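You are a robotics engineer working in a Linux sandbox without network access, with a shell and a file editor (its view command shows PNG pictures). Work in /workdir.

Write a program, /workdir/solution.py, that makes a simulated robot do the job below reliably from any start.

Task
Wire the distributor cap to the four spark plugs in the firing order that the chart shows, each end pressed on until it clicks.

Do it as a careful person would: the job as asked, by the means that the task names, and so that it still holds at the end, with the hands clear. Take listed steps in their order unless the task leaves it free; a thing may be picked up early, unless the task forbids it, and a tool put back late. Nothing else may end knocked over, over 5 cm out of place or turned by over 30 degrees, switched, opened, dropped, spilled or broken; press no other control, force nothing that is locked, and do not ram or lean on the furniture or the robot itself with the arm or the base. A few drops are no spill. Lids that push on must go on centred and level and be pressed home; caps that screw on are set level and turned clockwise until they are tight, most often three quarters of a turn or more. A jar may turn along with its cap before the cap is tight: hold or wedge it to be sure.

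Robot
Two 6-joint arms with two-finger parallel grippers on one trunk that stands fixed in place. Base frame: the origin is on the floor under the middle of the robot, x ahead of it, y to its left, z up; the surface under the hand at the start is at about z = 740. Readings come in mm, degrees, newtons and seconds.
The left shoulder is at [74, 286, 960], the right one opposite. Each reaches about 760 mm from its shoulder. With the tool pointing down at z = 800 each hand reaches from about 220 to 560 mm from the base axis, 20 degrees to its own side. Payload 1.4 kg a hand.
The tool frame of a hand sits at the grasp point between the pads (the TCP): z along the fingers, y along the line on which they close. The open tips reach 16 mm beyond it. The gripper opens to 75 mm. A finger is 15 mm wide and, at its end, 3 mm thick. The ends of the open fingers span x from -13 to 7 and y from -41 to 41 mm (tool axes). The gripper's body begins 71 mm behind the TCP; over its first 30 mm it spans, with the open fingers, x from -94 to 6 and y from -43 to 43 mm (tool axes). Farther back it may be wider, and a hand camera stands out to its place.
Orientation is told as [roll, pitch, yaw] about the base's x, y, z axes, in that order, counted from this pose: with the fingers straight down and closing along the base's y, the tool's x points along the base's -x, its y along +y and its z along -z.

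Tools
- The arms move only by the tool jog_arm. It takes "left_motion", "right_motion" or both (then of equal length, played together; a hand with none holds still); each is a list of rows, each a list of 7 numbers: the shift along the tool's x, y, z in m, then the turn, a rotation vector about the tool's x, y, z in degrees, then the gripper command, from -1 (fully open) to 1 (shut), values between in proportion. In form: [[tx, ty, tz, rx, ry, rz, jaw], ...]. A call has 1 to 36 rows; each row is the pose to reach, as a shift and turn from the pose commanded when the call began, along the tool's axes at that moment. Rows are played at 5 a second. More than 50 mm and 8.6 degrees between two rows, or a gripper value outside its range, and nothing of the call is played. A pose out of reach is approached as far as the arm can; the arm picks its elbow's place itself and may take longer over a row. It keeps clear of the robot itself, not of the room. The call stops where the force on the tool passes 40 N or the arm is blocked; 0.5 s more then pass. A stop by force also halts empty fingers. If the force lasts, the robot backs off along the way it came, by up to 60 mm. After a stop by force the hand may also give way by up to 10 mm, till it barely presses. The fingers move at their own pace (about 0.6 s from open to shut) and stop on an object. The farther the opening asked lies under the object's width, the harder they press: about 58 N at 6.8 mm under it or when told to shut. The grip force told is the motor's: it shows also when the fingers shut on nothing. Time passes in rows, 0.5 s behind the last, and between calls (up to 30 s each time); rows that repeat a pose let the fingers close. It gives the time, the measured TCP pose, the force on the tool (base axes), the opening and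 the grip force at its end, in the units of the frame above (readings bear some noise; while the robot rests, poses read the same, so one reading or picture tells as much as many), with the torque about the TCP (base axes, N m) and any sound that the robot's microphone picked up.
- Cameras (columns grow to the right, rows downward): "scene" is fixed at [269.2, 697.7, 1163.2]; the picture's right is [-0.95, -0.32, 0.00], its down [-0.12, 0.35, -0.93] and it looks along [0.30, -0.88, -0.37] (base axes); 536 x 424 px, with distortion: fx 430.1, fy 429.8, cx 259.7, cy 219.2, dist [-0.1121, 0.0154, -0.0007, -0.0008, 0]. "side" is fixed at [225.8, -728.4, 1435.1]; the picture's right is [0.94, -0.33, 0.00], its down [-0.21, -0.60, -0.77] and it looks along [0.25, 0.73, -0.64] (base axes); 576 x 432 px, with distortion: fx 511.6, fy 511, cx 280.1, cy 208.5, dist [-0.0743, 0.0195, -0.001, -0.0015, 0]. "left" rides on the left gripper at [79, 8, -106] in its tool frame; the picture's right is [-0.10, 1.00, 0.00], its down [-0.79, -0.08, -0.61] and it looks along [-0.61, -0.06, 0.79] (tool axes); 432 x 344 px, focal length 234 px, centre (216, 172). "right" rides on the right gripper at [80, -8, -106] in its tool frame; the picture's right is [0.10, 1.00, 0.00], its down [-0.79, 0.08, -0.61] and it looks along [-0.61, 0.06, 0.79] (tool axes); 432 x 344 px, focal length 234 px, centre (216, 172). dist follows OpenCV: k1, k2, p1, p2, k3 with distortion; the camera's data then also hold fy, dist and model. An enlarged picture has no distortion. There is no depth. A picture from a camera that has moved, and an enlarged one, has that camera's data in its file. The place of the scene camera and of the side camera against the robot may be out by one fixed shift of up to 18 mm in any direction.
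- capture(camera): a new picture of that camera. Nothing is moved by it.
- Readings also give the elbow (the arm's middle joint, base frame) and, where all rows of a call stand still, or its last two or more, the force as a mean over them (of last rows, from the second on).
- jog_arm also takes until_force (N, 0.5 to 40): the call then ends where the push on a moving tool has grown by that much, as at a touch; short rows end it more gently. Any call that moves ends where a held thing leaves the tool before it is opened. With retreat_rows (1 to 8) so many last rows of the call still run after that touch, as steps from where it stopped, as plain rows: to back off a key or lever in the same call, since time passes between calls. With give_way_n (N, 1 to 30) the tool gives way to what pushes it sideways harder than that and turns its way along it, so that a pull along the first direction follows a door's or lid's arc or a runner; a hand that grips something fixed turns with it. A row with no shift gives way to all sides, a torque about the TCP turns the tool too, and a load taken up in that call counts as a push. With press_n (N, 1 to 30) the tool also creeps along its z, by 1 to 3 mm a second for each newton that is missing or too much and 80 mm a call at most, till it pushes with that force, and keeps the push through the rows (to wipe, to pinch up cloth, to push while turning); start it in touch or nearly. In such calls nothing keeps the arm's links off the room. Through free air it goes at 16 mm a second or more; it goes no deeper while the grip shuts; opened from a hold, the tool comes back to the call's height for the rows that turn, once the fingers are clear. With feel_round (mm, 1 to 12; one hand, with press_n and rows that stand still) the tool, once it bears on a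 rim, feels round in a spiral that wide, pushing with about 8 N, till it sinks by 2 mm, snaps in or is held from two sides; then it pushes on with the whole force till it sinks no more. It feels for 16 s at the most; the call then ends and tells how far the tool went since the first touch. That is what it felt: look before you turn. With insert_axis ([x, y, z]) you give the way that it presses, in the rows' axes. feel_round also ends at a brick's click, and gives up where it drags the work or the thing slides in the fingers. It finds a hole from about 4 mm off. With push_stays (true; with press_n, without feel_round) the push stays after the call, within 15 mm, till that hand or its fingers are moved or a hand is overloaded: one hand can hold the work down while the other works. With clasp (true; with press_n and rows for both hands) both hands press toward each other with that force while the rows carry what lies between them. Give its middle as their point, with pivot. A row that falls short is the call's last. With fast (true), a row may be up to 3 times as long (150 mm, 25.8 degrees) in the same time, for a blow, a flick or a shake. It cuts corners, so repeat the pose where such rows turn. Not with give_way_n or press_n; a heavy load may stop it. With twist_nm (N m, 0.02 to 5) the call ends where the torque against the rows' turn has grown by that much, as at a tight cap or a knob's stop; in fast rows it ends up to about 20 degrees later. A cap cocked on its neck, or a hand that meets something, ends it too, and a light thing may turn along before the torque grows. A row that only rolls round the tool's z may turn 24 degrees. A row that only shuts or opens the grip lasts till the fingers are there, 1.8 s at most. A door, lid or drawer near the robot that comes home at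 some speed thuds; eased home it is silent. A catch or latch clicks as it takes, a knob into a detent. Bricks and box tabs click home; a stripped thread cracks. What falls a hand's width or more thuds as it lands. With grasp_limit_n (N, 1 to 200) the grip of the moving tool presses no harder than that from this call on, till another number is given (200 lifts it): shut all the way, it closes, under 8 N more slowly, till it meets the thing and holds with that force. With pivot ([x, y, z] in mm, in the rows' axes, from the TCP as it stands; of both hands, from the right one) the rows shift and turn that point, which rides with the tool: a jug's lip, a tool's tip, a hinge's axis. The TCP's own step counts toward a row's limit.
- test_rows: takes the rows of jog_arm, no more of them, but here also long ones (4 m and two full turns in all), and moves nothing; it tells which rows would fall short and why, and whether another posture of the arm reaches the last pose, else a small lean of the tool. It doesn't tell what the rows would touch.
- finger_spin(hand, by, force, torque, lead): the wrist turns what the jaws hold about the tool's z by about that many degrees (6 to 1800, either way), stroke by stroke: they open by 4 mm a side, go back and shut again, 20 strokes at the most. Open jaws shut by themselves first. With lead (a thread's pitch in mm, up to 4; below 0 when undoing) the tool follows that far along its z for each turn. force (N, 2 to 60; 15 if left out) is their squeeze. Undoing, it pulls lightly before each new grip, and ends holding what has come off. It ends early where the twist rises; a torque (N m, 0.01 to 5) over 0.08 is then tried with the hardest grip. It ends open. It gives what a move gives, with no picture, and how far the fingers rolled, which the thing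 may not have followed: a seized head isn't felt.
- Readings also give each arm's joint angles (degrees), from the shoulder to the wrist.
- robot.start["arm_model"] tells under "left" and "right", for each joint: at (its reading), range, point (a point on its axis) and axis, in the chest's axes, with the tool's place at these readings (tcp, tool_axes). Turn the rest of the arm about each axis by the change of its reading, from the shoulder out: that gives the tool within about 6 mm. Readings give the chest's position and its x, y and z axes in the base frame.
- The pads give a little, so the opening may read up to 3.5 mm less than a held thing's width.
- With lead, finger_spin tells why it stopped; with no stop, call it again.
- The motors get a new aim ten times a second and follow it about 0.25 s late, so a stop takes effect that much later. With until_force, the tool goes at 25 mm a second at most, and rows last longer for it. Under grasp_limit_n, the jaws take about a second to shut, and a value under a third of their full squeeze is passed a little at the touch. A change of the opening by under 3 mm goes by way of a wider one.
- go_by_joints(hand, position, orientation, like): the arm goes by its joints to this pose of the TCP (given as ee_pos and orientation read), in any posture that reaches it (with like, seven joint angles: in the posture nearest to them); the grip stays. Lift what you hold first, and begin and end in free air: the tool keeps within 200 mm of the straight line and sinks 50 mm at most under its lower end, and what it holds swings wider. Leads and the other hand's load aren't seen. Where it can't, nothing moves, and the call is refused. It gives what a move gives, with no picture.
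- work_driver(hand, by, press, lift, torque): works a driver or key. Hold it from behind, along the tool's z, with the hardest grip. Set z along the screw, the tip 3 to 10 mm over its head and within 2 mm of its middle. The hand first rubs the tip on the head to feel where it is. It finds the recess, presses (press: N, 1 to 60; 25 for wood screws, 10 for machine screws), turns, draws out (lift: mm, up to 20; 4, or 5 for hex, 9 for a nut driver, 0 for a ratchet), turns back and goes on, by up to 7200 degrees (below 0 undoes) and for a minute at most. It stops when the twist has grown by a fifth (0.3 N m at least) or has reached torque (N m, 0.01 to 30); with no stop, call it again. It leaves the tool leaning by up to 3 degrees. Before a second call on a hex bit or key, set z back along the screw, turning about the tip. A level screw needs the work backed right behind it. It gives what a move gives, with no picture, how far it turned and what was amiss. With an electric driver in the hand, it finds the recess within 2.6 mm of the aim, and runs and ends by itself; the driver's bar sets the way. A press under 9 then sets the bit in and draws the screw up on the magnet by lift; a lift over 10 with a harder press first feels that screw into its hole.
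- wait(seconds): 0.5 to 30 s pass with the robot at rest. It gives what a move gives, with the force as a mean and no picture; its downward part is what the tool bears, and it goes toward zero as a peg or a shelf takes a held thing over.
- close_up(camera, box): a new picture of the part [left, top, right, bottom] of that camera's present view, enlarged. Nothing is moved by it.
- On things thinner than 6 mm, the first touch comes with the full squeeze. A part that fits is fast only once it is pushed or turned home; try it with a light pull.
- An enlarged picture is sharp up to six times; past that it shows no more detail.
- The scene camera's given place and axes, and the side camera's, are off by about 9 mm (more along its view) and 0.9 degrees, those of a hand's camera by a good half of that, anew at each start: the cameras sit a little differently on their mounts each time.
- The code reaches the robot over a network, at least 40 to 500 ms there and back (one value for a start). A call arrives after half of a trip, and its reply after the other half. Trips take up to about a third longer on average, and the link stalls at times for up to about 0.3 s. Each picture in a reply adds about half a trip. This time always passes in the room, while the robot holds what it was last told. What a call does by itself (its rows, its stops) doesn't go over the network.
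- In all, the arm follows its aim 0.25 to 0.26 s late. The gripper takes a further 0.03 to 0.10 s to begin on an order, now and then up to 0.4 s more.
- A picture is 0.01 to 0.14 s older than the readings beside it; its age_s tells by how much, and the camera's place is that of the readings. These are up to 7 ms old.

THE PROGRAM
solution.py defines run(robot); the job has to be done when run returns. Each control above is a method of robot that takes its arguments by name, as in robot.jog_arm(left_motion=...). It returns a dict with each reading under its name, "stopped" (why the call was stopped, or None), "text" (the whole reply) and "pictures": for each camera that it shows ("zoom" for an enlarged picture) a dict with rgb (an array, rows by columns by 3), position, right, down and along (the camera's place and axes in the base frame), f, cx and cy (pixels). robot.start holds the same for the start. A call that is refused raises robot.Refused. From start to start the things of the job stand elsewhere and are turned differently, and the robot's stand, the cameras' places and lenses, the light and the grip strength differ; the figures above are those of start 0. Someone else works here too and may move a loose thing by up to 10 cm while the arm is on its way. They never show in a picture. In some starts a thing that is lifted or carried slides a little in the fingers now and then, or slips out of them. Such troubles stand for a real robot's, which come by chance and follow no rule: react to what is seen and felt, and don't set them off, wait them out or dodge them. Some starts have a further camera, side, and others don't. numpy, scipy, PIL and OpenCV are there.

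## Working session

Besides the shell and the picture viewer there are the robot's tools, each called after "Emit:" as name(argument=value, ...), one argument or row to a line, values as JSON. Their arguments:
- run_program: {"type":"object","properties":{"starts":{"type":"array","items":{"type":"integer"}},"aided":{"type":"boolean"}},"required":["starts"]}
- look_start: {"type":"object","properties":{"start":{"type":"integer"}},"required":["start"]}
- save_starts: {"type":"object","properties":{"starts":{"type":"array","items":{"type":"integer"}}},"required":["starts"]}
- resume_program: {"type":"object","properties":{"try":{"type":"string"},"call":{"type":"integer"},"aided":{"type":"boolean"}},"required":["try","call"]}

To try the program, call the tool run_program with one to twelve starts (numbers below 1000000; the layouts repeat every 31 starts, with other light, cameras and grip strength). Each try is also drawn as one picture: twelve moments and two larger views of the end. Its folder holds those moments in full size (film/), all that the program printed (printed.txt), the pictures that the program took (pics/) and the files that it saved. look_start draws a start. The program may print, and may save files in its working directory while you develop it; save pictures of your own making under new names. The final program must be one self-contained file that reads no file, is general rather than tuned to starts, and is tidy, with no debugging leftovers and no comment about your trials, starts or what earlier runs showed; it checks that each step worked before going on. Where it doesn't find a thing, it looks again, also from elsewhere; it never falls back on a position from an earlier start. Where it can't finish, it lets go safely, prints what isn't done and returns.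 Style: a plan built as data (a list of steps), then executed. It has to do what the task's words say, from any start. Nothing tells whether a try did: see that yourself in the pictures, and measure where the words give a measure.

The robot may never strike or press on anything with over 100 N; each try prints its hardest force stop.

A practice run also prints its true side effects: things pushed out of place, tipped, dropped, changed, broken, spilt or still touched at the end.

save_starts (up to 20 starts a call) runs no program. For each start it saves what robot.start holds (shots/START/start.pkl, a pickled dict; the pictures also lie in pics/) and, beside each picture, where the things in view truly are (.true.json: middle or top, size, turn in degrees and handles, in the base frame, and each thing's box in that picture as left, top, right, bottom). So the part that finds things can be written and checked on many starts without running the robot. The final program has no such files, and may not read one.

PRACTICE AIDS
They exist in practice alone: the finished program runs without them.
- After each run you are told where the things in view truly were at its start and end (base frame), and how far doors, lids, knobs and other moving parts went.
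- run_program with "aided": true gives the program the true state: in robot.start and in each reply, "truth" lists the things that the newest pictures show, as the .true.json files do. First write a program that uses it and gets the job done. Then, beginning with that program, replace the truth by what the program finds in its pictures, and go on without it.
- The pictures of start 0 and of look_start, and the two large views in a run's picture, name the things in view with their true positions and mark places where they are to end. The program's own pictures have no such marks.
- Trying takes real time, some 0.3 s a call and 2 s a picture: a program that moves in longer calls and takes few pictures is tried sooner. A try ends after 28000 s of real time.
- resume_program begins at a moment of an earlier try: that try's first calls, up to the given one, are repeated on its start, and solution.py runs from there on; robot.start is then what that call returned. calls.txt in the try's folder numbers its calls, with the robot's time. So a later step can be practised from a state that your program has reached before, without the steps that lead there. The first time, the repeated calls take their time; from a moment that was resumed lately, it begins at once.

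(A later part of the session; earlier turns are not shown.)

```bash
cd /workdir; sed -n 1,330p dev/src/f_job.py
```

```text
# ---------------------------------------------------------------- the job

# Which hand sets an end of a cylinder's lead; the usual, least and greatest bearing of its fingers;
# and how far from the post it comes down, so as to miss the leads that are set.
Stance = namedtuple("Stance", "hand usual least greatest away")
STANCES = {1: {"black": Stance("right", 68, 40, 100, (0, 0)), "orange": Stance("left", -26, -76, 10, (0, 0))},
           3: {"black": Stance("left", -72, -100, -50, (10, 40)), "orange": Stance("right", 20, -10, 76, (-35, -10))},
           4: {"black": Stance("left", -86, -110, -50, (0, 0)), "orange": Stance("right", 20, -10, 80, (-35, -10))},
           2: {"black": Stance("right", 86, 50, 110, (0, -20)), "orange": Stance("left", -22, -48, 10, (-50, -5))}}
# Where a left hand looks at the board from: a place in the board's frame, pitch and yaw.
OUTLOOKS = [((-210, 130, 230), -10, -15), ((-170, 110, 190), -5, -45), ((-170, 70, 200), -45, -35)]
# Where a left hand looks for leads from, round by round: x, y from the cap, z and pitch.
SURVEYS = [[(260, 240, 980, 5), (400, 240, 980, 5)], [(250, 170, 1030, 10), (480, 260, 980, -10), (320, 320, 980, 5)]]
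# The slants at which a lying end may be gripped, with their costs: from a steep one it has to be taken anew.
TABLE_SLANTS = {62: 0, 70: 0.6, 78: 2.2, 84: 4.5, 90: 5, 93: 5.3, 97: 5.7, 105: 6.5, 118: 8}
# The grips that are weighed: slant, spin about the fingers, skew about the vertical and height on the end.
TABLE_GRIPS = grid(list(TABLE_SLANTS), (0, 180), (-20, -10, 0, 10, 20), (19, 23, 26, 31))
BEST_HEIGHT = {"black": 26, "orange": 23}
CARRY_HEIGHT = 280
PASSING_GAP = {"black": 35, "orange": 70}
HELD_WIDTHS = (12, 19.5)
HANDY_SLANTS = {"black": (50, 86), "orange": (50, 79)}
# How much of an end has to stand out below the fingers, so that they do not touch its post.
FREE_LENGTH = {"black": 9, "orange": 0}
ENTERED_DEPTH = {"black": 2.8, "orange": 4}
# Where an end is tried, from where its post is seen. Pictures tell least about the distance along the fingers.
ASIDES = [(0, 0), (0, 0), (2.5, 0), (-2.5, 0), (0, 0), (5, 0), (-5, 0)]
# The forces with which an end is pressed in turn, and by how much it leans. It snaps a little short of home, hence a final push.
PUSHES, FINAL_PUSH = [(19, 0), (24, -7), (24, 7), (29, 0)], 24
TILT_DOUBT = {"black": 8, "orange": 4}
MOST_TROUBLES = 24


def lying(end):
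    """An end's frame turned about its axis so that its x points down."""
    return end_pose(place(end, MIDDLE), end[:3, 2])


def other_leg(kind, end):
    """The way from a lying end to the other end of its lead."""
    return np.cross(end[:3, 2], UP) * (1 if kind == "black" else -1)


def between_ends(kind, end):
    """The point midway between a lying end and the other end of its lead."""
    return place(end, MIDDLE) + 23 * other_leg(kind, end)


def covers(kind, end, other):
    """Whether the loop of a lying end's lead reaches over another end, whose lead would then lift it along."""
    away = place(other, MIDDLE) - between_ends(kind, end)
    return 50 < dot(away, end[:3, 2]) < 165 and abs(dot(away, other_leg(kind, end))) < 38


def apart(end, other):
    return length(place(end, MIDDLE) - place(other, MIDDLE))


def handy(hold):
    """Whether an end is held so that it can be set upright on its post."""
    slant, height = angle_between(hold.end[:3, 2], -UP), inverse(hold.end)[2, 3]
    least, greatest = HANDY_SLANTS[hold.kind]
    free = place(hold.end, FREE_LENGTH[hold.kind] * UP)[0] > FINGER_EDGE
    return not hold.failed and hold.end[0, 2] < 0 and least < slant < greatest and 18 < height < 31 and free


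class Job:
    """The steps of the job. Each checks its result and raises Trouble if it is amiss; each can be repeated."""

    def __init__(self, robot):
        self.rig = Rig(robot)
        self.mover = Mover(self.rig)
        self.holds, self.wired = self.mover.holds, self.mover.wired
        self.boards = {}            # the board's pose as each hand saw it last
        self.bearings = {}          # the bearing of the fingers at the board, for each kind of end
        self.asides = {}            # the places by its post at which each held end has not been tried yet
        self.others = []            # where the leads lie that were not chosen
        self.ways = {}              # the way by which each hand has gone down to the board
        self.failed_picks = []      # ends that could not be picked up
        self.variants = {}          # the ways of holding the lead out that have not failed yet, for each hand

    def resting(self, hand):
        return tool_pose((290, 300 * SIDE[hand], 1010))

    def rest(self, hands=HANDS):
        self.mover.travel({hand: self.resting(hand) for hand in hands})

    def find_the_board(self):
        """Finds the board roughly by the fixed cameras, then exactly by each hand, which also calibrates it."""
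        rig = self.rig
        fixed = [name for name in rig.robot.start["pictures"] if name not in HANDS]
        for cameras in (fixed, HANDS):
            pictures = [rig.call("capture", camera=name)["pictures"][name] for name in cameras]
            rough, score = find_board([View(picture, balance=white_balance(picture["rgb"])) for picture in pictures])
            rig.forget(*rough)
            if score > 0.3:
                break
        else:
            raise Trouble("no camera shows the board")
        for hand in HANDS:
            rig.sight_fingers(hand, rig.look(hand))
        self.rest()
        for hand in HANDS[::-1]:
            seen = 0
            for at, pitch, yaw in OUTLOOKS:
                outlook = rig.board() @ tool_pose(np.multiply(at, (1, SIDE[hand], 1)), pitch, SIDE[hand] * yaw)
                if self.mover.leeway(hand, outlook) > 1:
                    self.mover.travel({hand: outlook})
                    seen += rig.sight_board(hand, [rig.look(hand)]) is not None
            self.rest([hand])
            if not seen:
                raise Trouble(f"the {hand} hand did not see the board")

    # ---- picking a lead up

    def survey(self, places):
        """The ends that lie about, as (kind, pose, how plainly it is seen)."""
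        found, cap_y = [], self.rig.board()[1, 3]
        for x, y, z, pitch in places:
            self.mover.travel({hand: self.mover.first_in_reach(hand, [
                tool_pose((x - 20 * k, cap_y + SIDE[hand] * (y - 8 * k), z), pitch - 5 * k) for k in range(6)]) for hand in HANDS})
            for hand in HANDS:
                view = self.rig.look(hand)
                found += [(kind, *end) for kind in KINDS for end in self.lying_ends(view, kind)]
        return found

    def loose(self, view, kind, end):
        """Whether what a view shows of an end is not one that is on its post already."""
        posts = [place(self.rig.board(), post_top(cylinder, kind) + 10 * UP) for cylinder in self.wired]
        return all(angle_between(place(end, MIDDLE) - view.pose[:3, 3], post - view.pose[:3, 3]) > 4 for post in posts)

    def lying_ends(self, view, kind):
        fits = [locate(ENDS[kind], view, end, doubt_of(end, view, 3, 6, 6))
                for end in spot_lying(view, kind) if self.loose(view, kind, end)]
        return [(lying(end), support) for end, support in fits if support > 0.55]

    def grip_on_table(self, cylinder, kind, end):
        """The best way to grip a lying end for a cylinder, as its cost and the tool's pose in the end's frame."""
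        hand, (slants, spins, skews, heights) = STANCES[cylinder][kind].hand, TABLE_GRIPS.T
        grips = frame(turn(X_AXIS, skews), heights[:, None] * UP) @ grip(slants, 0) @ frame(turn(UP, spins))
        tools = shift(np.array([0, 30, 60])[:, None, None] * UP) @ shift(-5.5 * end[:3, 0]) @ end @ grips
        _, centres, radii = self.mover.balls(hand, self.mover.posture(hand, tools)[0], 45)
        gaps = (self.mover.distance(centres, SOLIDS[2:], FIRING_ORDER[:FIRING_ORDER.index(cylinder)]) - radii).min((0, -1))
        lack = 4 * np.maximum(3 - self.mover.leeway(hand, tools).min(0), 0) + np.maximum(12 - gaps, 0)
        costs = np.where(spins, slants / 10 + 4, np.interp(slants, *zip(*TABLE_SLANTS.items())))
        costs += 0.15 * np.abs(skews) + np.abs(heights - BEST_HEIGHT[kind]) / 3 + lack + 6 * min(self.tries(end), 2) * ramp(gaps, 30, 10)
        return costs.min(), grips[costs.argmin()]

    def tries(self, end):
        """How often picking this end up has failed."""
        return sum(apart(end, other) < 25 for other in self.failed_picks)

    def effort(self, cylinder, kind, end, support):
        """How hard it would be to lift a cylinder's lead by this end."""
        across = max(-SIDE[STANCES[cylinder][kind].hand] * place(inverse(self.rig.board()) @ end, MIDDLE)[1], 0)
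        doubt = 4 * self.tries(end) + 20 * max(0.7 - support, 0)
        return self.grip_on_table(cylinder, kind, end)[0] + 3 * (kind == "black") + across / 20 + doubt

    def choose_end(self, cylinder):
        """The end to lift. The leads are dealt out to this cylinder and the later ones so that none is hard to pick up."""
        remaining, ends = FIRING_ORDER[FIRING_ORDER.index(cylinder):], []
        for places in SURVEYS:
            ends += self.survey(places)
            if min([self.effort(cylinder, *seen) for seen in ends], default=np.inf) < 15:
                break
        efforts = np.array([[self.effort(number, *seen) for number in remaining] for seen in ends]).reshape(-1, len(remaining))
        if efforts[:, 0].min(initial=np.inf) > 60:
            raise Trouble("no loose lead was found within reach")
        centres = np.array([between_ends(kind, end) for kind, end, _ in ends])
        labels = (length(centres[:, None] - centres) < 30).argmax(1)
        leads = [np.flatnonzero(labels == label) for label in np.unique(labels)]
        costs = np.array([efforts[lead].min(0) for lead in leads])
        costs[:, 0] += [25 * any(covers(kind, end, ends[k][1]) for kind, end, _ in ends for k in lead) for lead in leads]
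        costs = np.c_[(costs[:, :1] + 8) ** 2 - 1e6, (np.minimum(costs[:, 1:], 50) + 8) ** 2]
        lead = leads[linear_sum_assignment(costs.T)[1][0]]
        self.others = np.delete(centres, lead, 0)
        return ends[lead[efforts[lead, 0].argmin()]][:2]

    def pick_up(self, cylinder):
        if self.holds:
            return
        kind, end = self.choose_end(cylinder)
        self.variants = {holder: list(VARIANTS) for holder in HANDS}
        try:
            self.take_lying_end(cylinder, kind, end)
        except Trouble:
            self.failed_picks.append(end)
            raise
        self.lift(STANCES[cylinder][kind].hand)

    def take_lying_end(self, cylinder, kind, end):
        rig, hand = self.rig, STANCES[cylinder][kind].hand
        rig.openings[hand] = OPENING
        tool = end @ self.grip_on_table(cylinder, kind, end)[1]
        above = self.mover.first_in_reach(hand, [shift(rise * UP) @ tool for rise in (110, 90, 70)])
        self.mover.travel({hand: above, OTHER[hand]: self.resting(OTHER[hand])})
        view = rig.look(hand)
        ends = [seen for seen, _ in self.lying_ends(view, kind) if apart(seen, end) < 40]
        if not ends:
            raise Trouble(f"the {kind} end is no longer where it was seen")
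        end = min(ends, key=partial(apart, end))
        cost, hold = self.grip_on_table(cylinder, kind, end)
        if cost > 45:
            raise Trouble(f"there is no room to grip the {kind} end")
        left, right = room_beside(view, end)
        rig.openings[hand] = left + right
        hold = shift((-5.5, (left - right) / 2, 0)) @ hold
        self.mover.travel({hand: shift(60 * UP) @ end @ hold}, pace=30)
        rig.move({hand: shift(35 * UP) @ end @ hold}, within=3)
        end = self.look_closely(hand, kind, end)
        if self.mover.leeway(hand, end @ hold) < -3:
            raise Trouble(f"the {kind} end lies out of reach")
        rig.move({hand: shift(10 * UP) @ end @ hold}, within=1.5)
        rig.move({hand: end @ hold}, pace=8, touching=True)
        self.shut_on(hand, kind, end, other_leg(kind, end))

    def look_closely(self, hand, kind, end):
        """Finds an end anew near its last place, or a little farther off if it has moved."""
        def near(guess):
            view = self.rig.zoom(hand, place(guess, MIDDLE), 2.3)
            return measure(ENDS, kind, view, guess, doubt_of(guess, view, 6, 10, TILT_DOUBT[kind]))

        fits, middle = [near(end)], place(end, MIDDLE)
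        if fits[0][1] < 0.65:
            view = self.rig.look(hand)
            spots = spot_lying(view, kind) if middle[2] < TABLE + 40 else spot_hanging(view, kind, middle)
            fits += [near(shift(place(spotted, MIDDLE) - middle) @ end) for spotted in spots if apart(spotted, end) < 45]
        end, support = max(fits, key=lambda found: found[1])
        if support < 0.5:
            raise Trouble(f"the {kind} end is not seen well from close by")
        return lying(end)

    def shut_on(self, hand, kind, end, beside):
        to_tool = inverse(self.rig.tool(hand))
        self.rig.set_jaws({hand: 0})
        held = centred(to_tool @ end)
        self.holds[hand] = Hold(kind, held, held, rotate(to_tool, beside))
        self.check_holds()

    def lost(self):
        return [hand for hand in self.holds if not HELD_WIDTHS[0] < self.rig.width(hand) < HELD_WIDTHS[1]]

    def check_holds(self):
        for hand in self.lost():
            raise Trouble(f"the {hand} hand does not hold the {self.holds[hand].kind} end")

    def lift(self, hand):
        """Lifts a lying end and tips it up, so that the lead leaves the table without being dragged."""
        rig, held = self.rig, self.holds[hand].end
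        end = rig.tool(hand) @ held
        ahead = unit(end[:3, 2] * [1, 1, 0])
        rig.move({hand: self.mover.first_in_reach(hand, [shift(70 * UP + far * ahead) @ rig.tool(hand) for far in (15, 0)])}, pace=20)
        ends = [frame(turn(np.cross(ahead, UP), tip) @ end[:3, :3], end[:3, 3] + 230 * UP + far * ahead)
                for tip in (45, 30, 15, 0) for far in (70, 35, 0)]
        rig.move({hand: self.mover.first_in_reach(hand, ends @ inverse(held), 5)}, pace=25)
        self.check_holds()

    # ---- getting an end into each hand

    def share(self, cylinder):
        """The free hand takes the hanging end; a hand whose grip is unfit for the board takes its end anew."""
        for _ in range(4):
            awkward = [hand for hand, hold in self.holds.items() if not (handy(hold) and self.choose_bearing(cylinder, hold.kind))]
            if len(self.holds) == 2 and not awkward:
                return
            if len(self.holds) == 2:
                self.open_and_leave(awkward[:1])
                self.retire(awkward[0])
            holder, = self.holds
            meeting = self.next_meeting(holder)
            self.take_hanging_end(holder, self.present(holder, meeting))
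            self.variants[holder].insert(0, meeting.variant)
        raise Trouble("the lead was not gripped well")

    def next_meeting(self, holder):
        """The next way of holding the lead out that there is room for; without one, the lead is laid down."""
        self.holds[holder], self.rig.openings[OTHER[holder]] = self.holds[holder]._replace(miss=NO_MISS), 55
        while self.variants[holder]:
            meeting = self.mover.meeting(holder, self.variants[holder].pop(0))
            if meeting.cost < 2.5:
                return meeting
        self.lay_down()
        raise Trouble("the hanging end could not be taken, so the lead was laid down")

    def present(self, holder, meeting):
        """Holds the lead out to the free hand, and turns it until its cable is seen to be out of that hand's way."""
        mover = self.mover
        mover.travel({holder: meeting.holding}, pace=30)
        for _ in range(4):
            made = meeting
            mover.travel({holder: made.holding, OTHER[holder]: made.taking @ back(110)}, pace=30)
            self.rig.call("wait", seconds=1.2)
            self.check_holds()
            views = [self.rig.look(hand) for hand in HANDS]
            held = place(self.rig.tool(holder) @ self.holds[holder].end, 2 * MIDDLE)
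            mover.note_course(holder, trace_cable(views, self.find_hanging_end(holder, views), held))
            meeting = mover.meeting(holder, made.variant, made.numbers)
            if meeting.cost > 1.5:
                others = [mover.meeting(holder, made.variant._replace(angle=angle)) for angle in OTHER_ANGLES]
                meeting = min([meeting, *others], key=lambda other: other.cost + 0.5 * (other is not meeting))
            if meeting.cost > 5:
                raise Trouble("there is no room to take the hanging end")
            if length((meeting.numbers - made.numbers) * (1, 1, 1, 1, 1, 0.4, 0)) < 15:
                break
        return mover.meeting(holder, made.variant, made.numbers, TAKER_SPREAD)

    def take_hanging_end(self, holder, meeting):
        """Comes up to the hanging end in stages; the longer it dodges, the less exactly it has to sit."""
        rig, taker, kind = self.rig, OTHER[holder], OTHER[self.holds[holder].kind]
        rig.openings[taker] = 46
        for distance, slack in ((80, 0), (40, 0), (0, 0), (0, 0.5), (0, 1)):
            if meeting.cost > 20:
                break
            (middle, axis), (bearing, angle, slant) = hanging_end(rig.tool(holder), self.holds[holder]), meeting.numbers[4:]
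            rig.move({taker: grip_in_air(middle, axis, bearing + angle, slant) @ back(distance)}, pace=18)
            end = self.look_closely(taker, kind, end_pose(middle, axis))
            held = inverse(rig.tool(taker)) @ end
            errors = np.r_[place(held, MIDDLE), angle_between(held[:3, 2], -UP) - slant]
            if (np.abs(errors) < np.array([6, 11, 5, 4]) + slack * np.array([2, 3, 6, 6])).all():
                across = np.cross(end[:3, 2], (rig.tool(holder) - end)[:3, 3])
                return self.shut_on(taker, kind, end, unit(np.cross(across, end[:3, 2])))
            self.mover.note_course(holder, place(end, [MIDDLE, 2 * MIDDLE]))
            meeting = self.mover.meeting(holder, meeting.variant, meeting.numbers, TAKER_SPREAD)
        raise Trouble(f"the hanging {kind} end did not come between the fingers")

    def find_hanging_end(self, holder, views):
        """The pose of the hanging end, from both hands' views or, failing that, from one."""
        tool, hold = self.rig.tool(holder), self.holds[holder]
        kind, (expected, axis), sightings = OTHER[hold.kind], hanging_end(tool, hold), []
        for view in views:
```

```bash
cd /workdir; sed -n 330,600p dev/src/f_job.py
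```

```text
        for view in views:
            fits = [locate(ENDS[kind], view, end, doubt_of(end, view, 4, 30, 10))
                    for end in spot_hanging(view, kind, expected) if self.loose(view, kind, end)]
            sightings.append([(view.pose[:3, 3], end, support) for end, support in fits
                              if support > 0.4 and length(place(end, MIDDLE) - expected) < 130])
            plain = [place(end, MIDDLE) - eye for eye, end, support in sightings[-1] if support > 0.78]
            if any(angle_between(plain[0], ray) > 4 for ray in plain):
                self.rest([OTHER[holder]])
                self.lay_down()
                raise Trouble("a second lead came along, so both were laid down")
        pairs = [(one[2] + other[2], *triangulate(*one[:2], *other[:2])) for one in sightings[0] for other in sightings[1]]
        pairs = [(support - miss / 30, end) for support, end, miss in pairs if miss < 25]
        if pairs:
            return max(pairs, key=lambda pair: pair[0])[1]
        eye, end, support = max(sum(sightings, []), key=lambda sighting: sighting[2], default=(None, None, 0))
        if support < 0.55:
            raise Trouble(f"the hanging {kind} end was not seen")
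        normal = unit(np.cross(place(end, MIDDLE) - eye, end[:3, 2]))
        return end_pose(place(end, MIDDLE), unit(axis - normal * dot(normal, axis)))

    def open_and_leave(self, hands):
        rig = self.rig
        for hand in hands:
            self.holds.pop(hand, None)
        rig.set_jaws(dict.fromkeys(hands, 34))
        if any(rig.width(hand) < 24 for hand in hands):
            rig.set_jaws(dict.fromkeys(hands, 40))
        rig.move({hand: self.mover.first_in_reach(hand, [rig.tool(hand) @ back(far) for far in (50, 44, 38, 32)])
                  for hand in hands}, pace=18, touching=True)

    def retire(self, hand):
        """Draws an empty hand back from the lead that the other holds, and takes it to its resting place."""
        backs = [self.rig.tool(hand) @ back(far) for far in (70, 50, 30, 0)]
        self.rig.move({hand: self.mover.first_in_reach(hand, backs)}, pace=20, touching=True)
        self.rest([hand])

    # ---- setting its ends

    def over_post(self, cylinder, kind, gap, aside=(0, 0)):
        """The tool's pose that holds an end upright, `gap` mm over its post and `aside` from it in the end's axes."""
        hand = STANCES[cylinder][kind].hand
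        post = self.boards.get(hand, self.rig.board()) @ frame(turn(UP, self.bearings[kind]), post_top(cylinder, kind))
        return post @ shift((*aside, gap)) @ inverse(self.holds[hand].end)

    def tip(self, cylinder, kind):
        """Where a held end's tip is, from the top of its post and in the axes of `over_post`."""
        hand = STANCES[cylinder][kind].hand
        held = self.holds[hand].end
        return (inverse(self.over_post(cylinder, kind, 0) @ held) @ self.rig.tool(hand) @ held)[:3, 3]

    def way_down(self, cylinder, kind):
        """Tool poses that lead down beside the leads that are set, and then in over the post."""
        away = shift(rotate(self.rig.board(), (*STANCES[cylinder][kind].away, 0)))
        high, low = (self.over_post(cylinder, kind, gap) for gap in (CARRY_HEIGHT - POST_TOP[kind], PASSING_GAP[kind]))
        return [away @ high, away @ low, low]

    def choose_bearing(self, cylinder, kind):
        """Turns a hand's stance so that the arm has room to move and to press; tells whether there is such room."""
        hand, usual, least, greatest, _ = STANCES[cylinder][kind]
        self.bearings[kind] = bearings = np.arange(least, greatest + 1, 2)
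        tools = np.array([*self.way_down(cylinder, kind), self.over_post(cylinder, kind, -SEATED_DEPTH[kind])])
        leeways, (forces, gaps) = self.mover.leeway(hand, tools).min(0), self.mover.force_for(hand, tools[-1], 22)
        best = np.argmax(np.minimum(leeways, 10) + np.minimum(gaps, 5) - 1.5 * length(forces[:, :2]) - np.abs(bearings - usual) / 8)
        self.bearings[kind] = bearings[best]
        return leeways[best] > -5 and gaps[best] > -12

    def carry(self, cylinder):
        ways = {stance.hand: self.way_down(cylinder, kind) for kind, stance in STANCES[cylinder].items()}
        self.mover.travel({hand: way[0] for hand, way in ways.items()}, pace=28)
        self.check_holds()
        self.ways, self.asides = ways, {kind: iter(ASIDES) for kind in KINDS}
        for stage in (1, 2):
            self.rig.move({hand: way[stage] for hand, way in ways.items()}, pace=22)
        self.rig.move({stance.hand: self.over_post(cylinder, kind, 25) for kind, stance in STANCES[cylinder].items()}, pace=18)
        self.check_holds()

    def line_up(self, cylinder, kind):
        """Measures the board and the held end in the same pictures."""
        rig, hand = self.rig, STANCES[cylinder][kind].hand
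        hold = self.holds[hand]
        views = [rig.look(hand), rig.zoom(hand, place(rig.tool(hand) @ hold.end, (0, 0, 12)), 2.2)]
        board = rig.sight_board(hand, views, self.wired)
        if board is not None:
            self.boards[hand] = board
        if hand not in self.boards:
            raise Trouble("the board was not recognised from close by")
        end, support = measure(HELD_ENDS, kind, views[1], rig.tool(hand) @ hold.gripped, scatter_of(2, 0.8, 3, 2.5, 5, 0.01))
        if support < 0.3:
            raise self.bad_grip(hand, "is not seen between the fingers")
        self.holds[hand] = hold._replace(end=inverse(rig.tool(hand)) @ end)
        if not handy(self.holds[hand]):
            raise self.bad_grip(hand, "sits badly between the fingers")

    def bad_grip(self, hand, what):
        """The trouble with a held end, which will be taken anew."""
        self.holds[hand] = self.holds[hand]._replace(failed=True)
        return Trouble(f"the {self.holds[hand].kind} end {what}")

    def on_post(self, cylinder, kind, least, most):
        """Whether a held end is in line with its post and has gone onto it by between `least` and `most`."""
        tip = self.tip(cylinder, kind)
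        return length(tip[:2]) < 5.5 and least < -tip[2] < most

    def enter(self, cylinder, kind):
        """Lowers an end until it has sunk onto its post; where it rests on the rim, tries a little aside."""
        rig, hand = self.rig, STANCES[cylinder][kind].hand
        gaps, pushes = np.array([(3, 0), (2, 0), (1, 0), (0, 0.5), (-2, 1), (-4, 2), (-5, 3), (-6, 4), (-6, 4), (-6, 4)]).T
        for aside in self.asides[kind]:
            rig.move({hand: self.over_post(cylinder, kind, 6, aside)}, pace=8, within=3)
            self.line_up(cylinder, kind)
            if length(self.tip(cylinder, kind)[:2] - aside) > 4:
                continue
            path = np.array([self.over_post(cylinder, kind, gap, aside) for gap in gaps])
            rig.play({hand: path}, -pushes[:, None] * UP, touching=True)
            self.check_holds()
            if self.on_post(cylinder, kind, ENTERED_DEPTH[kind], SEATED_DEPTH[kind] + 2):
                return
        raise self.bad_grip(hand, "did not go home on its post")

    def press(self, cylinder, kind):
        """Presses an end home; one that does not click is drawn off and set on again."""
        while not (self.on_post(cylinder, kind, 1, SEATED_DEPTH[kind] + 2) and self.clicks(cylinder, kind)):
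            self.pull_off(STANCES[cylinder][kind].hand)
            self.enter(cylinder, kind)

    def clicks(self, cylinder, kind):
        """Presses an end, rocking it if need be. Tells whether it was heard to snap, or is home and bears a light pull."""
        rig, hand, depth = self.rig, STANCES[cylinder][kind].hand, SEATED_DEPTH[kind]
        home = self.over_post(cylinder, kind, -depth, self.tip(cylinder, kind)[:2])
        for push, lean in PUSHES:
            if "snap" in self.bear_down(hand, home, push, lean):
                self.bear_down(hand, home, FINAL_PUSH)
                return True
        rig.play({hand: np.array([home] * 4)}, 4 * UP, touching=True)
        fast = self.on_post(cylinder, kind, depth - 2.5, depth + 2.5)
        rig.play({hand: np.array([rig.tool(hand)] * 2)}, touching=True)
        return fast

    def bear_down(self, hand, tool, push, lean=0):
        """Pushes a held end down for a moment, leaning it about its tip; returns what was heard."""
        held = self.holds[hand].end
        tools = np.array([tool @ held @ frame(turn(Y_AXIS, lean)) @ inverse(held)] * 4)
        forces = np.array([0.5, 1, 1, 1])[:, None] * self.mover.force_for(hand, tools[0], push)[0]
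        return self.rig.play({hand: tools}, forces, touching=True) + self.rig.play({hand: tools[:2]}, touching=True)

    def let_go(self, cylinder):
        if cylinder not in self.wired:
            self.wired.append(cylinder)
            self.open_and_leave(HANDS)
        self.withdraw()

    def withdraw(self):
        """Takes the hands up from the board the way they came; empty ones keep back from the posts."""
        ways, self.ways, self.boards = self.ways, {}, {}
        for stage in (2, 1, 0) if ways else ():
            goals = {hand: way[stage] if hand in self.holds else self.mover.first_in_reach(hand, [way[stage] @ back(far) for far in (40, 20, 0)])
                     for hand, way in ways.items()}
            self.rig.move(goals, pace=25, touching=True)

    def rise(self, hands, height):
        """Takes hands straight up to a height over the table, or as far as they reach."""
        rig, shares = self.rig, np.linspace(1, 0, 6)[:, None]
        rig.move({hand: self.mover.first_in_reach(hand, shift(shares * max(TABLE + height - rig.tool(hand)[2, 3], 0) * UP) @ rig.tool(hand), 0)
                  for hand in hands}, pace=25, touching=True)

    # ---- when something goes wrong

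    def pull_off(self, hand):
        """Draws a held end up off its post, no harder than is needed."""
        rig, hold = self.rig, self.holds[hand]
        tool = rig.tool(hand)
        for pull in (5, 10, 15, 20, 25):
            if (rig.tool(hand) @ hold.end)[2, 3] > rig.board()[2, 3] + POST_TOP[hold.kind] + 2:
                return
            rig.play({hand: np.array([tool] * 4)}, pull * UP, touching=True)

    def recover(self, trouble):
        """Opens hands that have lost their end, and brings the lead and the hands back into free air."""
        rig, lost = self.rig, self.lost()
        for hand in lost:
            del self.holds[hand]
        if lost:
            rig.set_jaws(dict.fromkeys(lost, 45))
        if self.ways:
            for hand in self.holds:
                self.pull_off(hand)
            self.withdraw()
        if isinstance(trouble, Blocked):
            self.mover.make_room()
        if len(self.holds) == 1:
            self.retire(OTHER[next(iter(self.holds))])
        self.rise(self.holds or HANDS, 330 if self.holds else 230)

    def lay_down(self):
        """Puts a held lead back on the table beside the board, away from the other leads."""
        rig, hand = self.rig, next(iter(self.holds))
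        if OTHER[hand] in self.holds:
            self.open_and_leave([OTHER[hand]])
        places = grid((310, 260, 370), rig.board()[1, 3] + SIDE[hand] * np.array([230, 190, 270]), (TABLE + 24,))
        places = sorted(places, key=lambda at: -min([90] + [length((at - other) * [0.5, 1, 0]) for other in self.others]))
        held, ends = self.holds[hand].end, [end_pose(at, turn(UP, yaw) @ X_AXIS) for at in places for yaw in (0, 30, -30, 60, -60)]
        down = self.mover.first_in_reach(hand, ends @ inverse(held))
        self.mover.travel({hand: shift(200 * UP) @ down, OTHER[hand]: self.resting(OTHER[hand])})
        rig.move({hand: down}, pace=20, touching=True)
        if self.holds[hand].kind == "black":
            self.failed_picks.append(down @ held)
        self.open_and_leave([hand])
        self.rise([hand], 230)

    def give_up(self, trouble):
        """Lays a held lead down, lets go and takes the hands away, as far as each of these can be done."""
        with suppress(Trouble):
            self.recover(trouble)
        with suppress(Trouble):
            if self.holds:
                self.lay_down()
        with suppress(Trouble):
            self.holds.clear()
            self.rig.set_jaws(dict.fromkeys(HANDS, OPENING))
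            self.rest()


Step = namedtuple("Step", "action cylinder kind", defaults=[None, None])


def make_plan():
    """The job as a list of steps."""
    plan = [Step("find_the_board")]
    for cylinder in FIRING_ORDER:
        plan += [Step(action, cylinder) for action in ("pick_up", "share", "carry")]
        plan += [Step(action, cylinder, kind) for action in ("line_up", "enter", "press") for kind in KINDS]
        plan += [Step("let_go", cylinder)]
    return plan + [Step("rest")]


def execute(job, plan):
    """Does the steps in turn. After trouble it goes back to the first step for that cylinder."""
    at, upset, troubles = 0, None, Counter()
    while at < len(plan):
        step = plan[at]
        try:
            if upset:
                job.recover(upset)
            getattr(job, step.action)(*(argument for argument in step[1:] if argument))
            at, upset = at + 1, None
        except Trouble as trouble:
            print(" ".join(str(part) for part in step if part) + f": {trouble}")
            upset, troubles[step.cylinder] = trouble, troubles[step.cylinder] + 1
            if troubles[step.cylinder] > MOST_TROUBLES:
                raise
            while at and step.cylinder and step.action != "let_go" and plan[at - 1].cylinder == step.cylinder:
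                at -= 1


def run(robot):
    job = Job(robot)
    try:
        execute(job, make_plan())
    except Trouble as trouble:
        job.give_up(trouble)
    missing = [str(cylinder) for cylinder in FIRING_ORDER if cylinder not in job.wired]
    if missing:
        print("Not wired: cylinder " + ", ".join(missing))
    elif job.rig.heard.count("snap") - job.rig.heard.count("pop") < len(KINDS) * len(FIRING_ORDER):
        print("All four leads were set, but by the sounds one end may be loose.")
    else:
        print("All four leads are on.")
```

```bash
cd /workdir/dev; cat ed.py; cat harness.py; cat solution_debug.py; cat src/c_models.py | sed -n 1,240p
```

```text
A,B,C,D,P,F=['/workdir/dev/src/'+n+'.py' for n in('a_head','b_vision','c_models','d_robot','e_plan','f_job')]
H='/workdir/dev/harness.py'
def sub(f,a,b):
    s=open(f).read();assert s.count(a)>=1,(f,a);open(f,'w').write(s.replace(a,b))
def cut(f,a,b,new):
    s=open(f).read();i=s.index(a);j=s.index(b,i+1) if b else len(s);open(f,'w').write(s[:i]+new+s[j:])
import sys;sys.path.insert(0,'/workdir/dev')
from dbg import *
import traceback,os,shutil
SRC=open('/workdir/dev/sol.py').read()
G={'rob':None,'rig':None,'quiet':False,'n':0}
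def n(): return len(G['rob'].log)-1
def live(): return len(G['rob'].log)>=len(G['rob'].old)-G.get('back',0)
def say(*a): note(f'[{n()}]',*a)
def pic(tag,im):
    if live(): G['n']+=1;cv2.imwrite(f'd{n():03d}_{G["n"]:03d}_{tag}.jpg',im[:,:,::-1],[1,88])
def wrap(obj,name):
    def deco(f):
        old=getattr(obj,name)
        setattr(obj,name,lambda *a,**k:f(old,*a,**k))
    return deco
last={};CASES=[]
@wrap(Rig,'view')
def _(old,rig,hand,picture):
    v=old(rig,hand,picture);v.call=n();v.hand=hand;return v
@wrap(sol,'fit')
def _(old,*a,**k):
    r=old(*a,**k)
    if not(len(a[4])==7 and last['fit'][2]>r[2]):last['fit']=r
    return r
@wrap(sol,'minimise')
def _(old,cost,mean,*a,**k):
    t=time.process_time();r=old(cost,mean,*a,**k);say('  minimise',r.round(),'cost',round(float(cost(np.array(mean,float)[None])[0]),2),'->',round(float(cost(r[None])[0]),2),f'{time.process_time()-t:.1f}s');return r
def truth(kind=None):
    for _,_,r in G['rob'].log[::-1]:
        if 'truth' in r: return r['truth']
    return []
@wrap(sol,'locate')
def _(old,shape,view,guess,scatter,*a,**k):
    res=E,su=old(shape,view,guess,scatter,*a,**k);views=[view]
    who=sys._getframe(2).f_code.co_name
    if who=='<listcomp>':who=sys._getframe(3).f_code.co_name
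    if who=='measure':who=sys._getframe(3).f_code.co_name
    if who=='near':who='look_closely'
    if who!='lying_ends':
        rig=G['rig'];kind=next(k for k in KINDS if shape in(ENDS[k],HELD_ENDS[k]))
        CASES.append(dict(who=who,kind=kind,views=[(v.call,v.hand,v.pose.copy(),rig.balances[v.hand]) for v in views],guess=guess,found=E,support=su,tool=rig.tool(views[0].hand),board=rig.board()))
        say('  locate',who,round(su,2),'step',step_of(inverse(guess@shift(MIDDLE))@E@shift(MIDDLE)),'at',place(E,MIDDLE),'axis',E[:3,2].round(2).tolist())
        if live():pic(who,draw(views[-1],shape,E,1))
    return res
@wrap(Rig,'sight')
def _(old,rig,hand,views,shape,*a,**k):
    r=old(rig,hand,views,shape,*a,**k);say('  sight',hand,type(shape).__name__,r is not None,round(last['fit'][2],2),last['fit'][0])
    if live() and isinstance(shape,Shape):pic('board',draw(views[-1],shape,r if r is not None else rig.board(),1))
    return r
@wrap(Rig,'call')
def _(old,rig,name,**k):
    G['rig']=rig;r=old(rig,name,**k)
    m=re.search(r'out of reach.*?\(row (\d+): (.*?); short by ([\d.]+) mm',r.get('text',''))
    if m:say('  !! short',m.groups(),{a:len(b) for a,b in k.items()})
    if r.get('stopped') or r.get('heard'):say('  !!',r.get('stopped'),'| heard',r.get('heard'),'| w',r.get('left_width'),r.get('right_width'))
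    return r
def true_off(cyl,kind):
    rig=G['rig'];p=place(rig.board(),post_top(cyl,kind))
    T=[t for t in truth() if t['name'].startswith(kind)]
    if not T:return None
    t=min(T,key=lambda t:length(np.array(t['centre'])-p-10*UP));return t['centre'],t['tilt']
@wrap(Job,'line_up')
def _(old,job,cyl,kind,*a,**k):
    try: return old(job,cyl,kind,*a,**k)
    finally:
        h=STANCES[cyl][kind][0];H=job.holds[h].end
        say('  held',place(H,MIDDLE),'slant',round(angle_between(H[:3,2],-UP)),'tip',job.tip(cyl,kind),'true',true_off(cyl,kind),'bearing',job.bearings[kind])
@wrap(sol,'find_board')
def _(old,views):
    r=old(views);say('  rough',r[0],round(r[1],2));return r
@wrap(Mover,'force_for')
def _(old,m,hand,tool,push):
    r=old(m,hand,tool,push)
    if r[0].ndim==1:say('  force',r[0],round(float(r[1])))
    return r
@wrap(Job,'tip')
def _(old,job,cyl,kind):
    r=old(job,cyl,kind)
    if sys._getframe(2).f_code.co_name!='_':say('  tip',r)
    return r
@wrap(Job,'choose_end')
def _(old,job,cyl):
    r=old(job,cyl);h=STANCES[cyl][r[0]].hand;say('  chose',h,r[0],place(inverse(job.rig.board())@r[1],MIDDLE),'heading',round(heading(r[1][:3,2])),'cost',round(job.grip_on_table(cyl,*r)[0],1));return r
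@wrap(Job,'lying_ends')
def _(old,job,view,kind):
    r=old(job,view,kind);say('  ends',kind,[(place(inverse(job.rig.board())@e,MIDDLE).round().tolist(),round(float(s),2)) for e,s in r]);return r
@wrap(sol,'room_beside')
def _(old,view,end):
    r=old(view,end);say('  room',np.array(r));return r
@wrap(sol,'triangulate')
def _(old,*a):
    r=old(*a);say('  tri',place(r[0],MIDDLE),r[0][:3,2].round(2).tolist(),'tilt',round(angle_between(r[0][:3,2],UP)),'miss',round(r[1],1));return r
@wrap(Job,'find_hanging_end')
def _(old,job,holder,views):
    m,a=hanging_end(job.rig.tool(holder),job.holds[holder]);say('  expect',m,a.round(2).tolist(),'true',[(t['name'][0],t['centre'],t['tilt']) for t in truth() if 'end' in t['name'] and t['centre'][2]>900])
    r=old(job,holder,views);say('  found',place(r,MIDDLE),r[:3,2].round(2).tolist());return r
@wrap(sol,'trace_cable')
def _(old,views,end,goal):
    r=old(views,end,goal)
    for v in views:
        im=image(v,1)
        for j,u in enumerate(v.project(r)):cv2.circle(im,tuple(int(x) for x in np.clip(u,-99,999)),2,(0,255,255) if j<9 else (255,0,255),-1)
        pic('trace',im)
    return r
@wrap(Mover,'make_room')
def _(old,m):
    f=lambda:m.margins({h:m.rig.angles(h) for h in HANDS}).round(1).tolist()
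    a=f();old(m);say('  make_room',a,'->',f())
@wrap(Job,'press')
def _(old,job,cyl,kind):
    r=old(job,cyl,kind);say('  SEATED',kind,job.tip(cyl,kind))
    if (cyl,kind) in G.get('fail',[]):G['fail'].remove((cyl,kind));raise Trouble('forced')
    return r
@wrap(Job,'shut_on')
def _(old,job,hand,kind,end,*a):
    say('  shut',hand,kind,'middle in tool',place(inverse(job.rig.tool(hand))@end,MIDDLE))
    try: return old(job,hand,kind,end,*a)
    finally: say('  width',job.rig.width(hand),'slant',hand in job.holds and round(angle_between(job.holds[hand].end[:3,2],-UP)))
def step_wrap(name):
    @wrap(Job,name)
    def _(old,job,*a):
        if sys._getframe(2).f_code.co_name not in('execute','run'): return old(job,*a)
        say('==',name,a,'t',job.rig.reading['time'])
        try: r=old(job,*a)
        except Trouble as e:
            say('TROUBLE',name,a,e)
            raise
        if name=='find_the_board':say('  board',job.rig.state[:4])
        if name in G.get('snap',()) and live() and G['rob']._r is not None:
            P=G['rob']._r.start['pictures'];c='side' if 'side' in P else 'scene'
            pic('after_'+name,G['rob']._r.capture(camera=c)['pictures'][c]['rgb'])
        return r
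for s in {p[0] for p in make_plan()}|{'recover','give_up'}:step_wrap(s)
def main(robot,run=None,upto=0,snap=(),fail=()):
    G['fail']=list(fail)
    rob=G['rob']=Tap(robot,run,upto);G['snap']=snap
    open('sol_used.txt','w').write(SRC)
    try: sol.run(rob)
    except StopIteration: pass
    except Exception: note(traceback.format_exc());print(traceback.format_exc()[-900:])
    finally:
        say('END t',G['rig'].reading['time']);rob.dump();pickle.dump(CASES,open('cases.pkl','wb'))
import sys; sys.path.insert(0,'/workdir/dev')
import harness
def run(robot): harness.main(robot,snap=('let_go',))
# ---------------------------------------------------------------- the things of the job

class Fingers:
    """The outline of the open fingers as their own hand's camera sees it."""

    colours = np.array(["grey"])
    line = np.array([[-43.5, 37.5, -43.6], [-26.0, 37.5, -16.3], [-11.4, 37.5, 5.6], [2.6, 37.5, 16.0],
                     [6.0, 40.2, 16.0], [9.0, 40.1, 5.0], [6.6, 44.1, -8.0], [9.4, 45.7, -22.0],
                     [8.5, 52.8, -36.0], [8.6, 58.5, -50.0]])

    def outline(self, view, pose, spacing=3):
        points, normals = [], []
        for side in (1, -1):
            line = self.line * [1, side, 1]
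            pixels = view.project(place(pose, line))
            for a, b, u, v in zip(line, line[1:], pixels, pixels[1:]):
                count = max(1, int(length(v - u) / spacing))
                points.append(a + (np.arange(count)[:, None] + 0.5) / count * (b - a))
                normals.append(np.tile(side * unit(v - u) @ np.array([[0, -1], [1, 0]]), (count, 1)))
        points = np.concatenate(points)
        return points, np.concatenate(normals), np.repeat(self.colours, len(points))


# A lead end's frame has its origin at the open tip and z toward the cable. Profiles are (z, radius).
MIDDLE = np.array([0, 0, 23.0])
# A lead's course is its free end's middle and then its cable, in two legs of points that are LINK apart.
LINK, LEG_POINTS = 14.5, 12
PIN = ("brass", [(0, 2.4), (2, 3.75), (12.75, 3.75)])
CABLE = [("yellow", [(46, 3.5), (53, 3.5)]), ("-yellow", [(53, 3.5), (62, 3.5)])]
END_PARTS = {"black": [PIN, ("black", [(12.75, 8.35), (34.3, 8.35), (47, 4.85)]), *CABLE],
             "orange": [("orange dimmed", [(0, 8.8), (31.4, 8.8), (46, 4.75)]), *CABLE]}
# Between the fingers an end's flanks are hidden, and its top lies in their shadow.
HELD_PARTS = {
    "black": [PIN, ("black", [(12.75, 8.35), (13.5, 8.35)]), ("-black", [(13.5, 8.35), (34.3, 8.35), (39, 7.05)]),
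              ("black", [(39, 7.05), (47, 4.85)]), *CABLE],
    "orange": [("orange dimmed", [(0, 8.8), (11, 8.8)]), ("-orange", [(11, 8.8), (31.4, 8.8), (36, 7.52)]),
               ("orange shaded", [(36, 7.52), (46, 4.75)]), *CABLE]}
ENDS, HELD_ENDS = ({kind: Shape([(colour, (0, 0), profile) for colour, profile in parts[kind]]) for kind in KINDS}
                   for parts in (END_PARTS, HELD_PARTS))
# Places (sideways, along) that are on an end, beside it and on its cable.
PROBES = {
    "black": (np.r_[grid((-5, 0, 5), (17, 23, 30)), grid((0,), (37, 42))],
              np.r_[grid((-13, 13), (17, 25, 33)), grid((-8, 8), (6,)), grid((-10, 10), (43,)), grid((0,), (53,))],
              grid((0,), (53, 60, 68))),
    "orange": (np.r_[grid((-5.5, 0, 5.5), (4, 12, 20, 28)), grid((0,), (35, 41))],
               np.r_[grid((-13, 13), (4, 14, 24)), grid((-5, 0, 5), (-7,)), grid((-10, 10), (42,)), grid((0,), (53,))],
               grid((0,), (53, 60, 68)))}

# The board's frame has its origin on the table under the cap, x away from the plugs and y to the left.
# As the chart shows, the towers follow the firing order clockwise from the white collar.
FIRING_ORDER = (1, 3, 4, 2)
TOWERS = dict(zip(FIRING_ORDER, [(-23.0, -23.0), (-23.0, 23.0), (23.0, 23.0), (23.0, -23.0)]))
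PLUGS = {number: (-135.2, 130.0 - 52 * number) for number in FIRING_ORDER}
POSTS = {"black": TOWERS, "orange": PLUGS}
POST_TOP = {"black": 130.6, "orange": 80.0}
SEATED_DEPTH = {"black": 12.4, "orange": 20.5}
BOARD_PARTS = (
    [("red", (0, 0), [(74.7, 42.65), (82, 42.65), (85, 40.2), (104, 39.4), (107.5, 36.1), (108.1, 35)]),
     ("white", TOWERS[1], [(110.3, 9.28), (118.1, 9.28)]),
     ("-other", (0, 0), [(34, 13), (50, 13), (60, 40), (74.7, 40)]),
     ("-other", (0, 0), [(108, 7), (118, 7)]),
     ("black", (81, -75), [(6, 25.3), (60.5, 25.3)])]
    + [("red", at, [(106.1, 8.15), (POST_TOP["black"], 7.2)]) for at in TOWERS.values()]
    + [part for at in PLUGS.values() for part in (
        ("-other", at, [(24.2, 9.5), (39.6, 9)]),
        ("white", at, [(39.6, 5.76), (70, 4.96), (71.8, 4.4)]),
        ("metal", at, [(71.8, 2.55), (POST_TOP["orange"], 2.55)]))])
BOARD_BOXES = [("blue", (-174.8, -124.6, 0), (115, 124.6, 6)), ("-other", (-170, -106, 6), (-120, 106, 24.2)),
               ("-other", (-26, -26, 6), (26, 26, 34)), ("white", (-170.9, -103.7, 24.2), (-150.1, 103.7, 24.3))]
# What the hands keep clear of: table, plate, rail, plugs, cap, coil and chart.
SOLIDS = [((-400, -500, -500), (500, 500, -10)), ((-175, -125, 0), (115, 125, 6)), ((-171, -106, 0), (-120, 106, 25)),
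          ((-141, -84, 0), (-129, 84, 80)), ((-38, -38, 0), (38, 38, 125)), ((55, -101, 0), (107, -10, 140)),
          ((130, -170, 0), (400, 260, 280))]
# The higher bench at the right, from the board's origin but in the base's axes.
BENCH = ((-500, -900, 90), (500, -362, 148))
ARCH_HEIGHT = 265


def post_top(cylinder, kind):
    return np.r_[POSTS[kind][cylinder], POST_TOP[kind]]


def board_shape(wired):
    """The board with the ends of these cylinders' leads on their posts."""
    return Shape(BOARD_PARTS + [
        ("-other", POSTS[kind][cylinder], [(z + POST_TOP[kind] - SEATED_DEPTH[kind], r) for z, r in profile])
        for cylinder in wired for kind in KINDS for _, profile in END_PARTS[kind]], BOARD_BOXES)


def board_score(view, poses):
    """How well a view shows the board's colours at each of several poses."""
    ring = np.array([[-186, -137, 0], [127, -137, 0], [127, 137, 0], [-186, 137, 0], [-186, -137, 0]])
    probes = [("blue", grid(range(-110, 110, 20), range(-110, 111, 20), (6,)), 1.0),
              ("blue", np.concatenate([np.linspace(a, b, 14) for a, b in zip(ring, ring[1:])]), -1.0),
              ("white", np.linspace((-158, -95, 23), (-158, 95, 23), 12), 0.4),
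              ("red", grid((-22, 0, 22), (-22, 0, 22), (92, 102)), 0.5)]
    return sum(weight * view.read(cv2.GaussianBlur(likeness(view.rgb, colour), (0, 0), 1.5),
                                  view.project(place(poses[:, None], points))).mean(1)
               for colour, points, weight in probes)


def find_board(views):
    """The board's rough x, y and yaw on the table, and how well the views bear it out."""
    best = np.array([500.0, -80, 0])
    for spans, gaps in (((200, 260, 32), (20, 20, 8)), ((20, 20, 8), (5, 5, 2))):
        trials = best + grid(*[range(-span, span + 1, gap) for span, gap in zip(spans, gaps)])
        poses = frame(turn(UP, trials[:, 2]), trials * [1, 1, 0] + TABLE * UP)
        scores = sum(board_score(view, poses) for view in views) / len(views)
        best = trials[scores.argmax()]
    return best, scores.max()


def end_pose(middle, axis, facing=None):
    """The frame of an end; its x axis comes as near to `facing` as it can, by default to straight down."""
    facing = 0.01 * X_AXIS - UP if facing is None else facing
    across = unit(np.cross(axis, facing))
    axis = np.broadcast_to(axis, across.shape)
    return frame(np.stack([np.cross(across, axis), across, axis], -1), middle - MIDDLE[2] * axis)


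def spot(view, kind, depths, axes):
    """Rough poses of what looks like ends of one kind in a view. `depths(rays)` and `axes` are what is tried."""
    boot = likeness(view.rgb, kind)
    cable = np.maximum(likeness(view.rgb, "yellow"), ramp(view.glare, 0.2, 0.5) * (1 - boot))
    near_cable = cv2.distanceTransform((cable < 0.5).astype(np.uint8), cv2.DIST_L2, 3) < 0.2 * view.focal[0]
    pixels = np.argwhere((cv2.erode(boot, np.ones((3, 3))) > 0.4) & near_cable)[:, ::-1]
    pixels = pixels[(pixels % int(1 + np.sqrt(len(pixels) / 2500)) == 0).all(1)]
    rays, cable = view.rays(pixels), cv2.dilate(cable, np.ones((3, 3)))
    middles = (view.pose[:3, 3] + rays[:, None] * depths(rays)[..., None]).reshape(-1, 3)
    at, scores = view.project(middles), []
    for axis in axes:
        across = unit(np.cross(axis, middles - view.pose[:3, 3]))
        spans = np.stack([view.project(middles + across) - at, view.project(middles + axis) - at], 1)
        on, beside, behind = (view.read(image, at[:, None] + (probes - MIDDLE[1:]) @ spans).mean(1)
                              for image, probes in zip((boot, boot, cable), PROBES[kind]))
        scores.append(on ** 2 * (1 - beside) ** 2 * (0.2 + 0.8 * behind))
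    scores, choice, found = np.max(scores, 0), np.argmax(scores, 0), []
    while len(scores) and scores.max() > 0.4:
        best = scores.argmax()
        found.append(end_pose(middles[best], axes[choice[best]]))
        for spot_at in view.project(place(found[-1], grid((0,), (0,), (8, 23, 38)))):
            scores[length(at - spot_at) < 15 * view.focal[0] / length(middles[best] - view.pose[:3, 3])] = 0
    return found


def spot_lying(view, kind):
    def depths(rays):
        return (TABLE + 9 - view.pose[2, 3]) / np.minimum(rays[:, 2:], -0.2)

    return spot(view, kind, depths, turn(UP, np.arange(0, 360, 10)) @ X_AXIS)


def spot_hanging(view, kind, near):
    depth = place(inverse(view.pose), near)[2] * np.array([0.68, 0.78, 0.89, 1, 1.12, 1.26, 1.42])
    axes = np.concatenate([turn(view.pose[:3, 2], np.arange(-50, 51, 10)) @ turn(view.pose[:3, 0], lean) @ UP
                           for lean in (-25, 0, 25)])
    return spot(view, kind, lambda rays: depth, axes)


def doubt_of(end, view, across, depth, tilt):
    """The covariance of an end's pose, in its own axes, with more doubt along the line of sight."""
    sight = np.r_[unit(place(inverse(end), view.pose[:3, 3]) - MIDDLE), 0, 0, 0]
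    return scatter_of(across, across, across, tilt, tilt, 0.01) + depth ** 2 * np.outer(sight, sight)


def locate(shape, view, guess, doubt):
    """Fits an end near a guess; returns its pose and the share of its outline that was seen."""
    size = view.focal[0] / length(place(guess, MIDDLE) - view.pose[:3, 3])
    for scatter in (doubt, doubt / 4):
        moved = stepping(guess, guess @ shift(MIDDLE))
        blur = np.clip(size * np.sqrt(np.linalg.eigvalsh(scatter[:3, :3])[1]), 4, 16)
        step = search(shape, moved, view, scatter, np.r_[np.geomspace(blur, 2, 7), 2])
        step, _, support = fit(shape, moved, [view], scatter, (4, 3, 2), step)
        guess = moved(step)
    return guess, support


def measure(shapes, kind, view, guess, doubt):
    """Locates an end from close by.

    An orange end has the same outline whether it leans to the camera or away from it; its dark mouth tells which.
    """
    end, support = locate(shapes[kind], view, guess, doubt)
    tip, axis, sight = end[:3, 3], end[:3, 2], unit(view.pose[:3, 3] - end[:3, 3])
    probes = tip + grid((-3, 0, 3), (0, 4.5)) @ np.array([unit(np.cross(axis, sight)), axis])
    mouth, flank = view.colours(view.project(probes))[:, 0].reshape(3, 2).mean(0)
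    if kind == "orange" and dot(sight, axis) > 0 and mouth < 0.85 * flank:
        axis = axis - 2 * sight * dot(sight, axis)
        return locate(shapes[kind], view, end_pose(tip + MIDDLE[2] * axis, axis, end[:3, 0]), doubt / 4)
    return end, support


def triangulate(eye, end, other_eye, other_end):
    """One pose from two fits of an end by different cameras, and by how much they disagree."""
    middle, other_middle = place(end, MIDDLE), place(other_end, MIDDLE)
    ray, other_ray = unit(middle - eye), unit(other_middle - other_eye)
    along = np.linalg.lstsq(np.c_[ray, -other_ray], other_middle - middle, rcond=None)[0]
    miss = length(middle + along[0] * ray - other_middle - along[1] * other_ray) + length(along) / 3
    normals = unit(np.cross([ray, other_ray], [end[:3, 2], other_end[:3, 2]]))
    axis = np.linalg.solve(normals.T @ normals + 0.01 * np.eye(3), end[:3, 2] + other_end[:3, 2])
    return end_pose(middle + along[0] * ray, unit(axis)), miss


def trace_cable(views, end, goal):
    """Points on the cable from an end to a goal. Step by step, the courses that the views bear out best are followed."""
    misfits = []
    for view in views:
        gaps = cv2.distanceTransform((likeness(view.rgb, "yellow") < 0.5).astype(np.uint8), cv2.DIST_L2, 3)
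        hidden = cv2.dilate(np.maximum(*(likeness(view.rgb, kind) for kind in KINDS)), np.ones((5, 5)))
        misfits.append(np.minimum(ramp(gaps, 1, 12), 1 - 0.7 * hidden) - 0.5)
    bends = grid(*[(-0.5, -0.2, 0, 0.2, 0.5)] * 3)
    courses, costs = place(end, [[MIDDLE, 2 * MIDDLE]]), np.zeros(1)
    for left in LINK * np.arange(2 * LEG_POINTS - 1)[::-1]:
        way = unit(courses[:, -1:] - courses[:, -2:-1])
        ways = unit(way + bends)
        points = courses[:, -1:] + LINK * ways
        costs = costs[:, None] + 1.5 * dot(ways - way, ways - way) + (np.maximum(length(points - goal) - 0.9 * left, 0) / 20) ** 2
        costs = (costs + sum(view.read(misfit, view.project(points)) for view, misfit in zip(views, misfits))).ravel()
        best, points = np.argsort(costs)[:20000], points.reshape(-1, 3)
        best = best[np.sort(np.unique(points[best] // 6 @ (1, 1e3, 1e6), return_index=True)[1])[:600]]
        courses, costs = np.concatenate([courses[best // len(bends)], points[best, None]], 1), costs[best]
    return courses[0]


def room_beside(view, end):
    """How far to its left and right a finger can come down beside a lying end."""
    taken = np.max([likeness(view.rgb, colour) for colour in ("black", "orange", "yellow")], 0)
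    offsets, found = np.arange(12, 46), []
    for side in (1, -1):
        probes = place(end, grid((2,), side * offsets, range(10, 40, 5)))
        blocked = view.read(taken, view.project(probes)).reshape(len(offsets), -1).mean(1) > 0.3
        found.append(np.clip((9 + np.r_[offsets[blocked], 60][0]) / 2 - 2, 10.5, 25))
    return found
```

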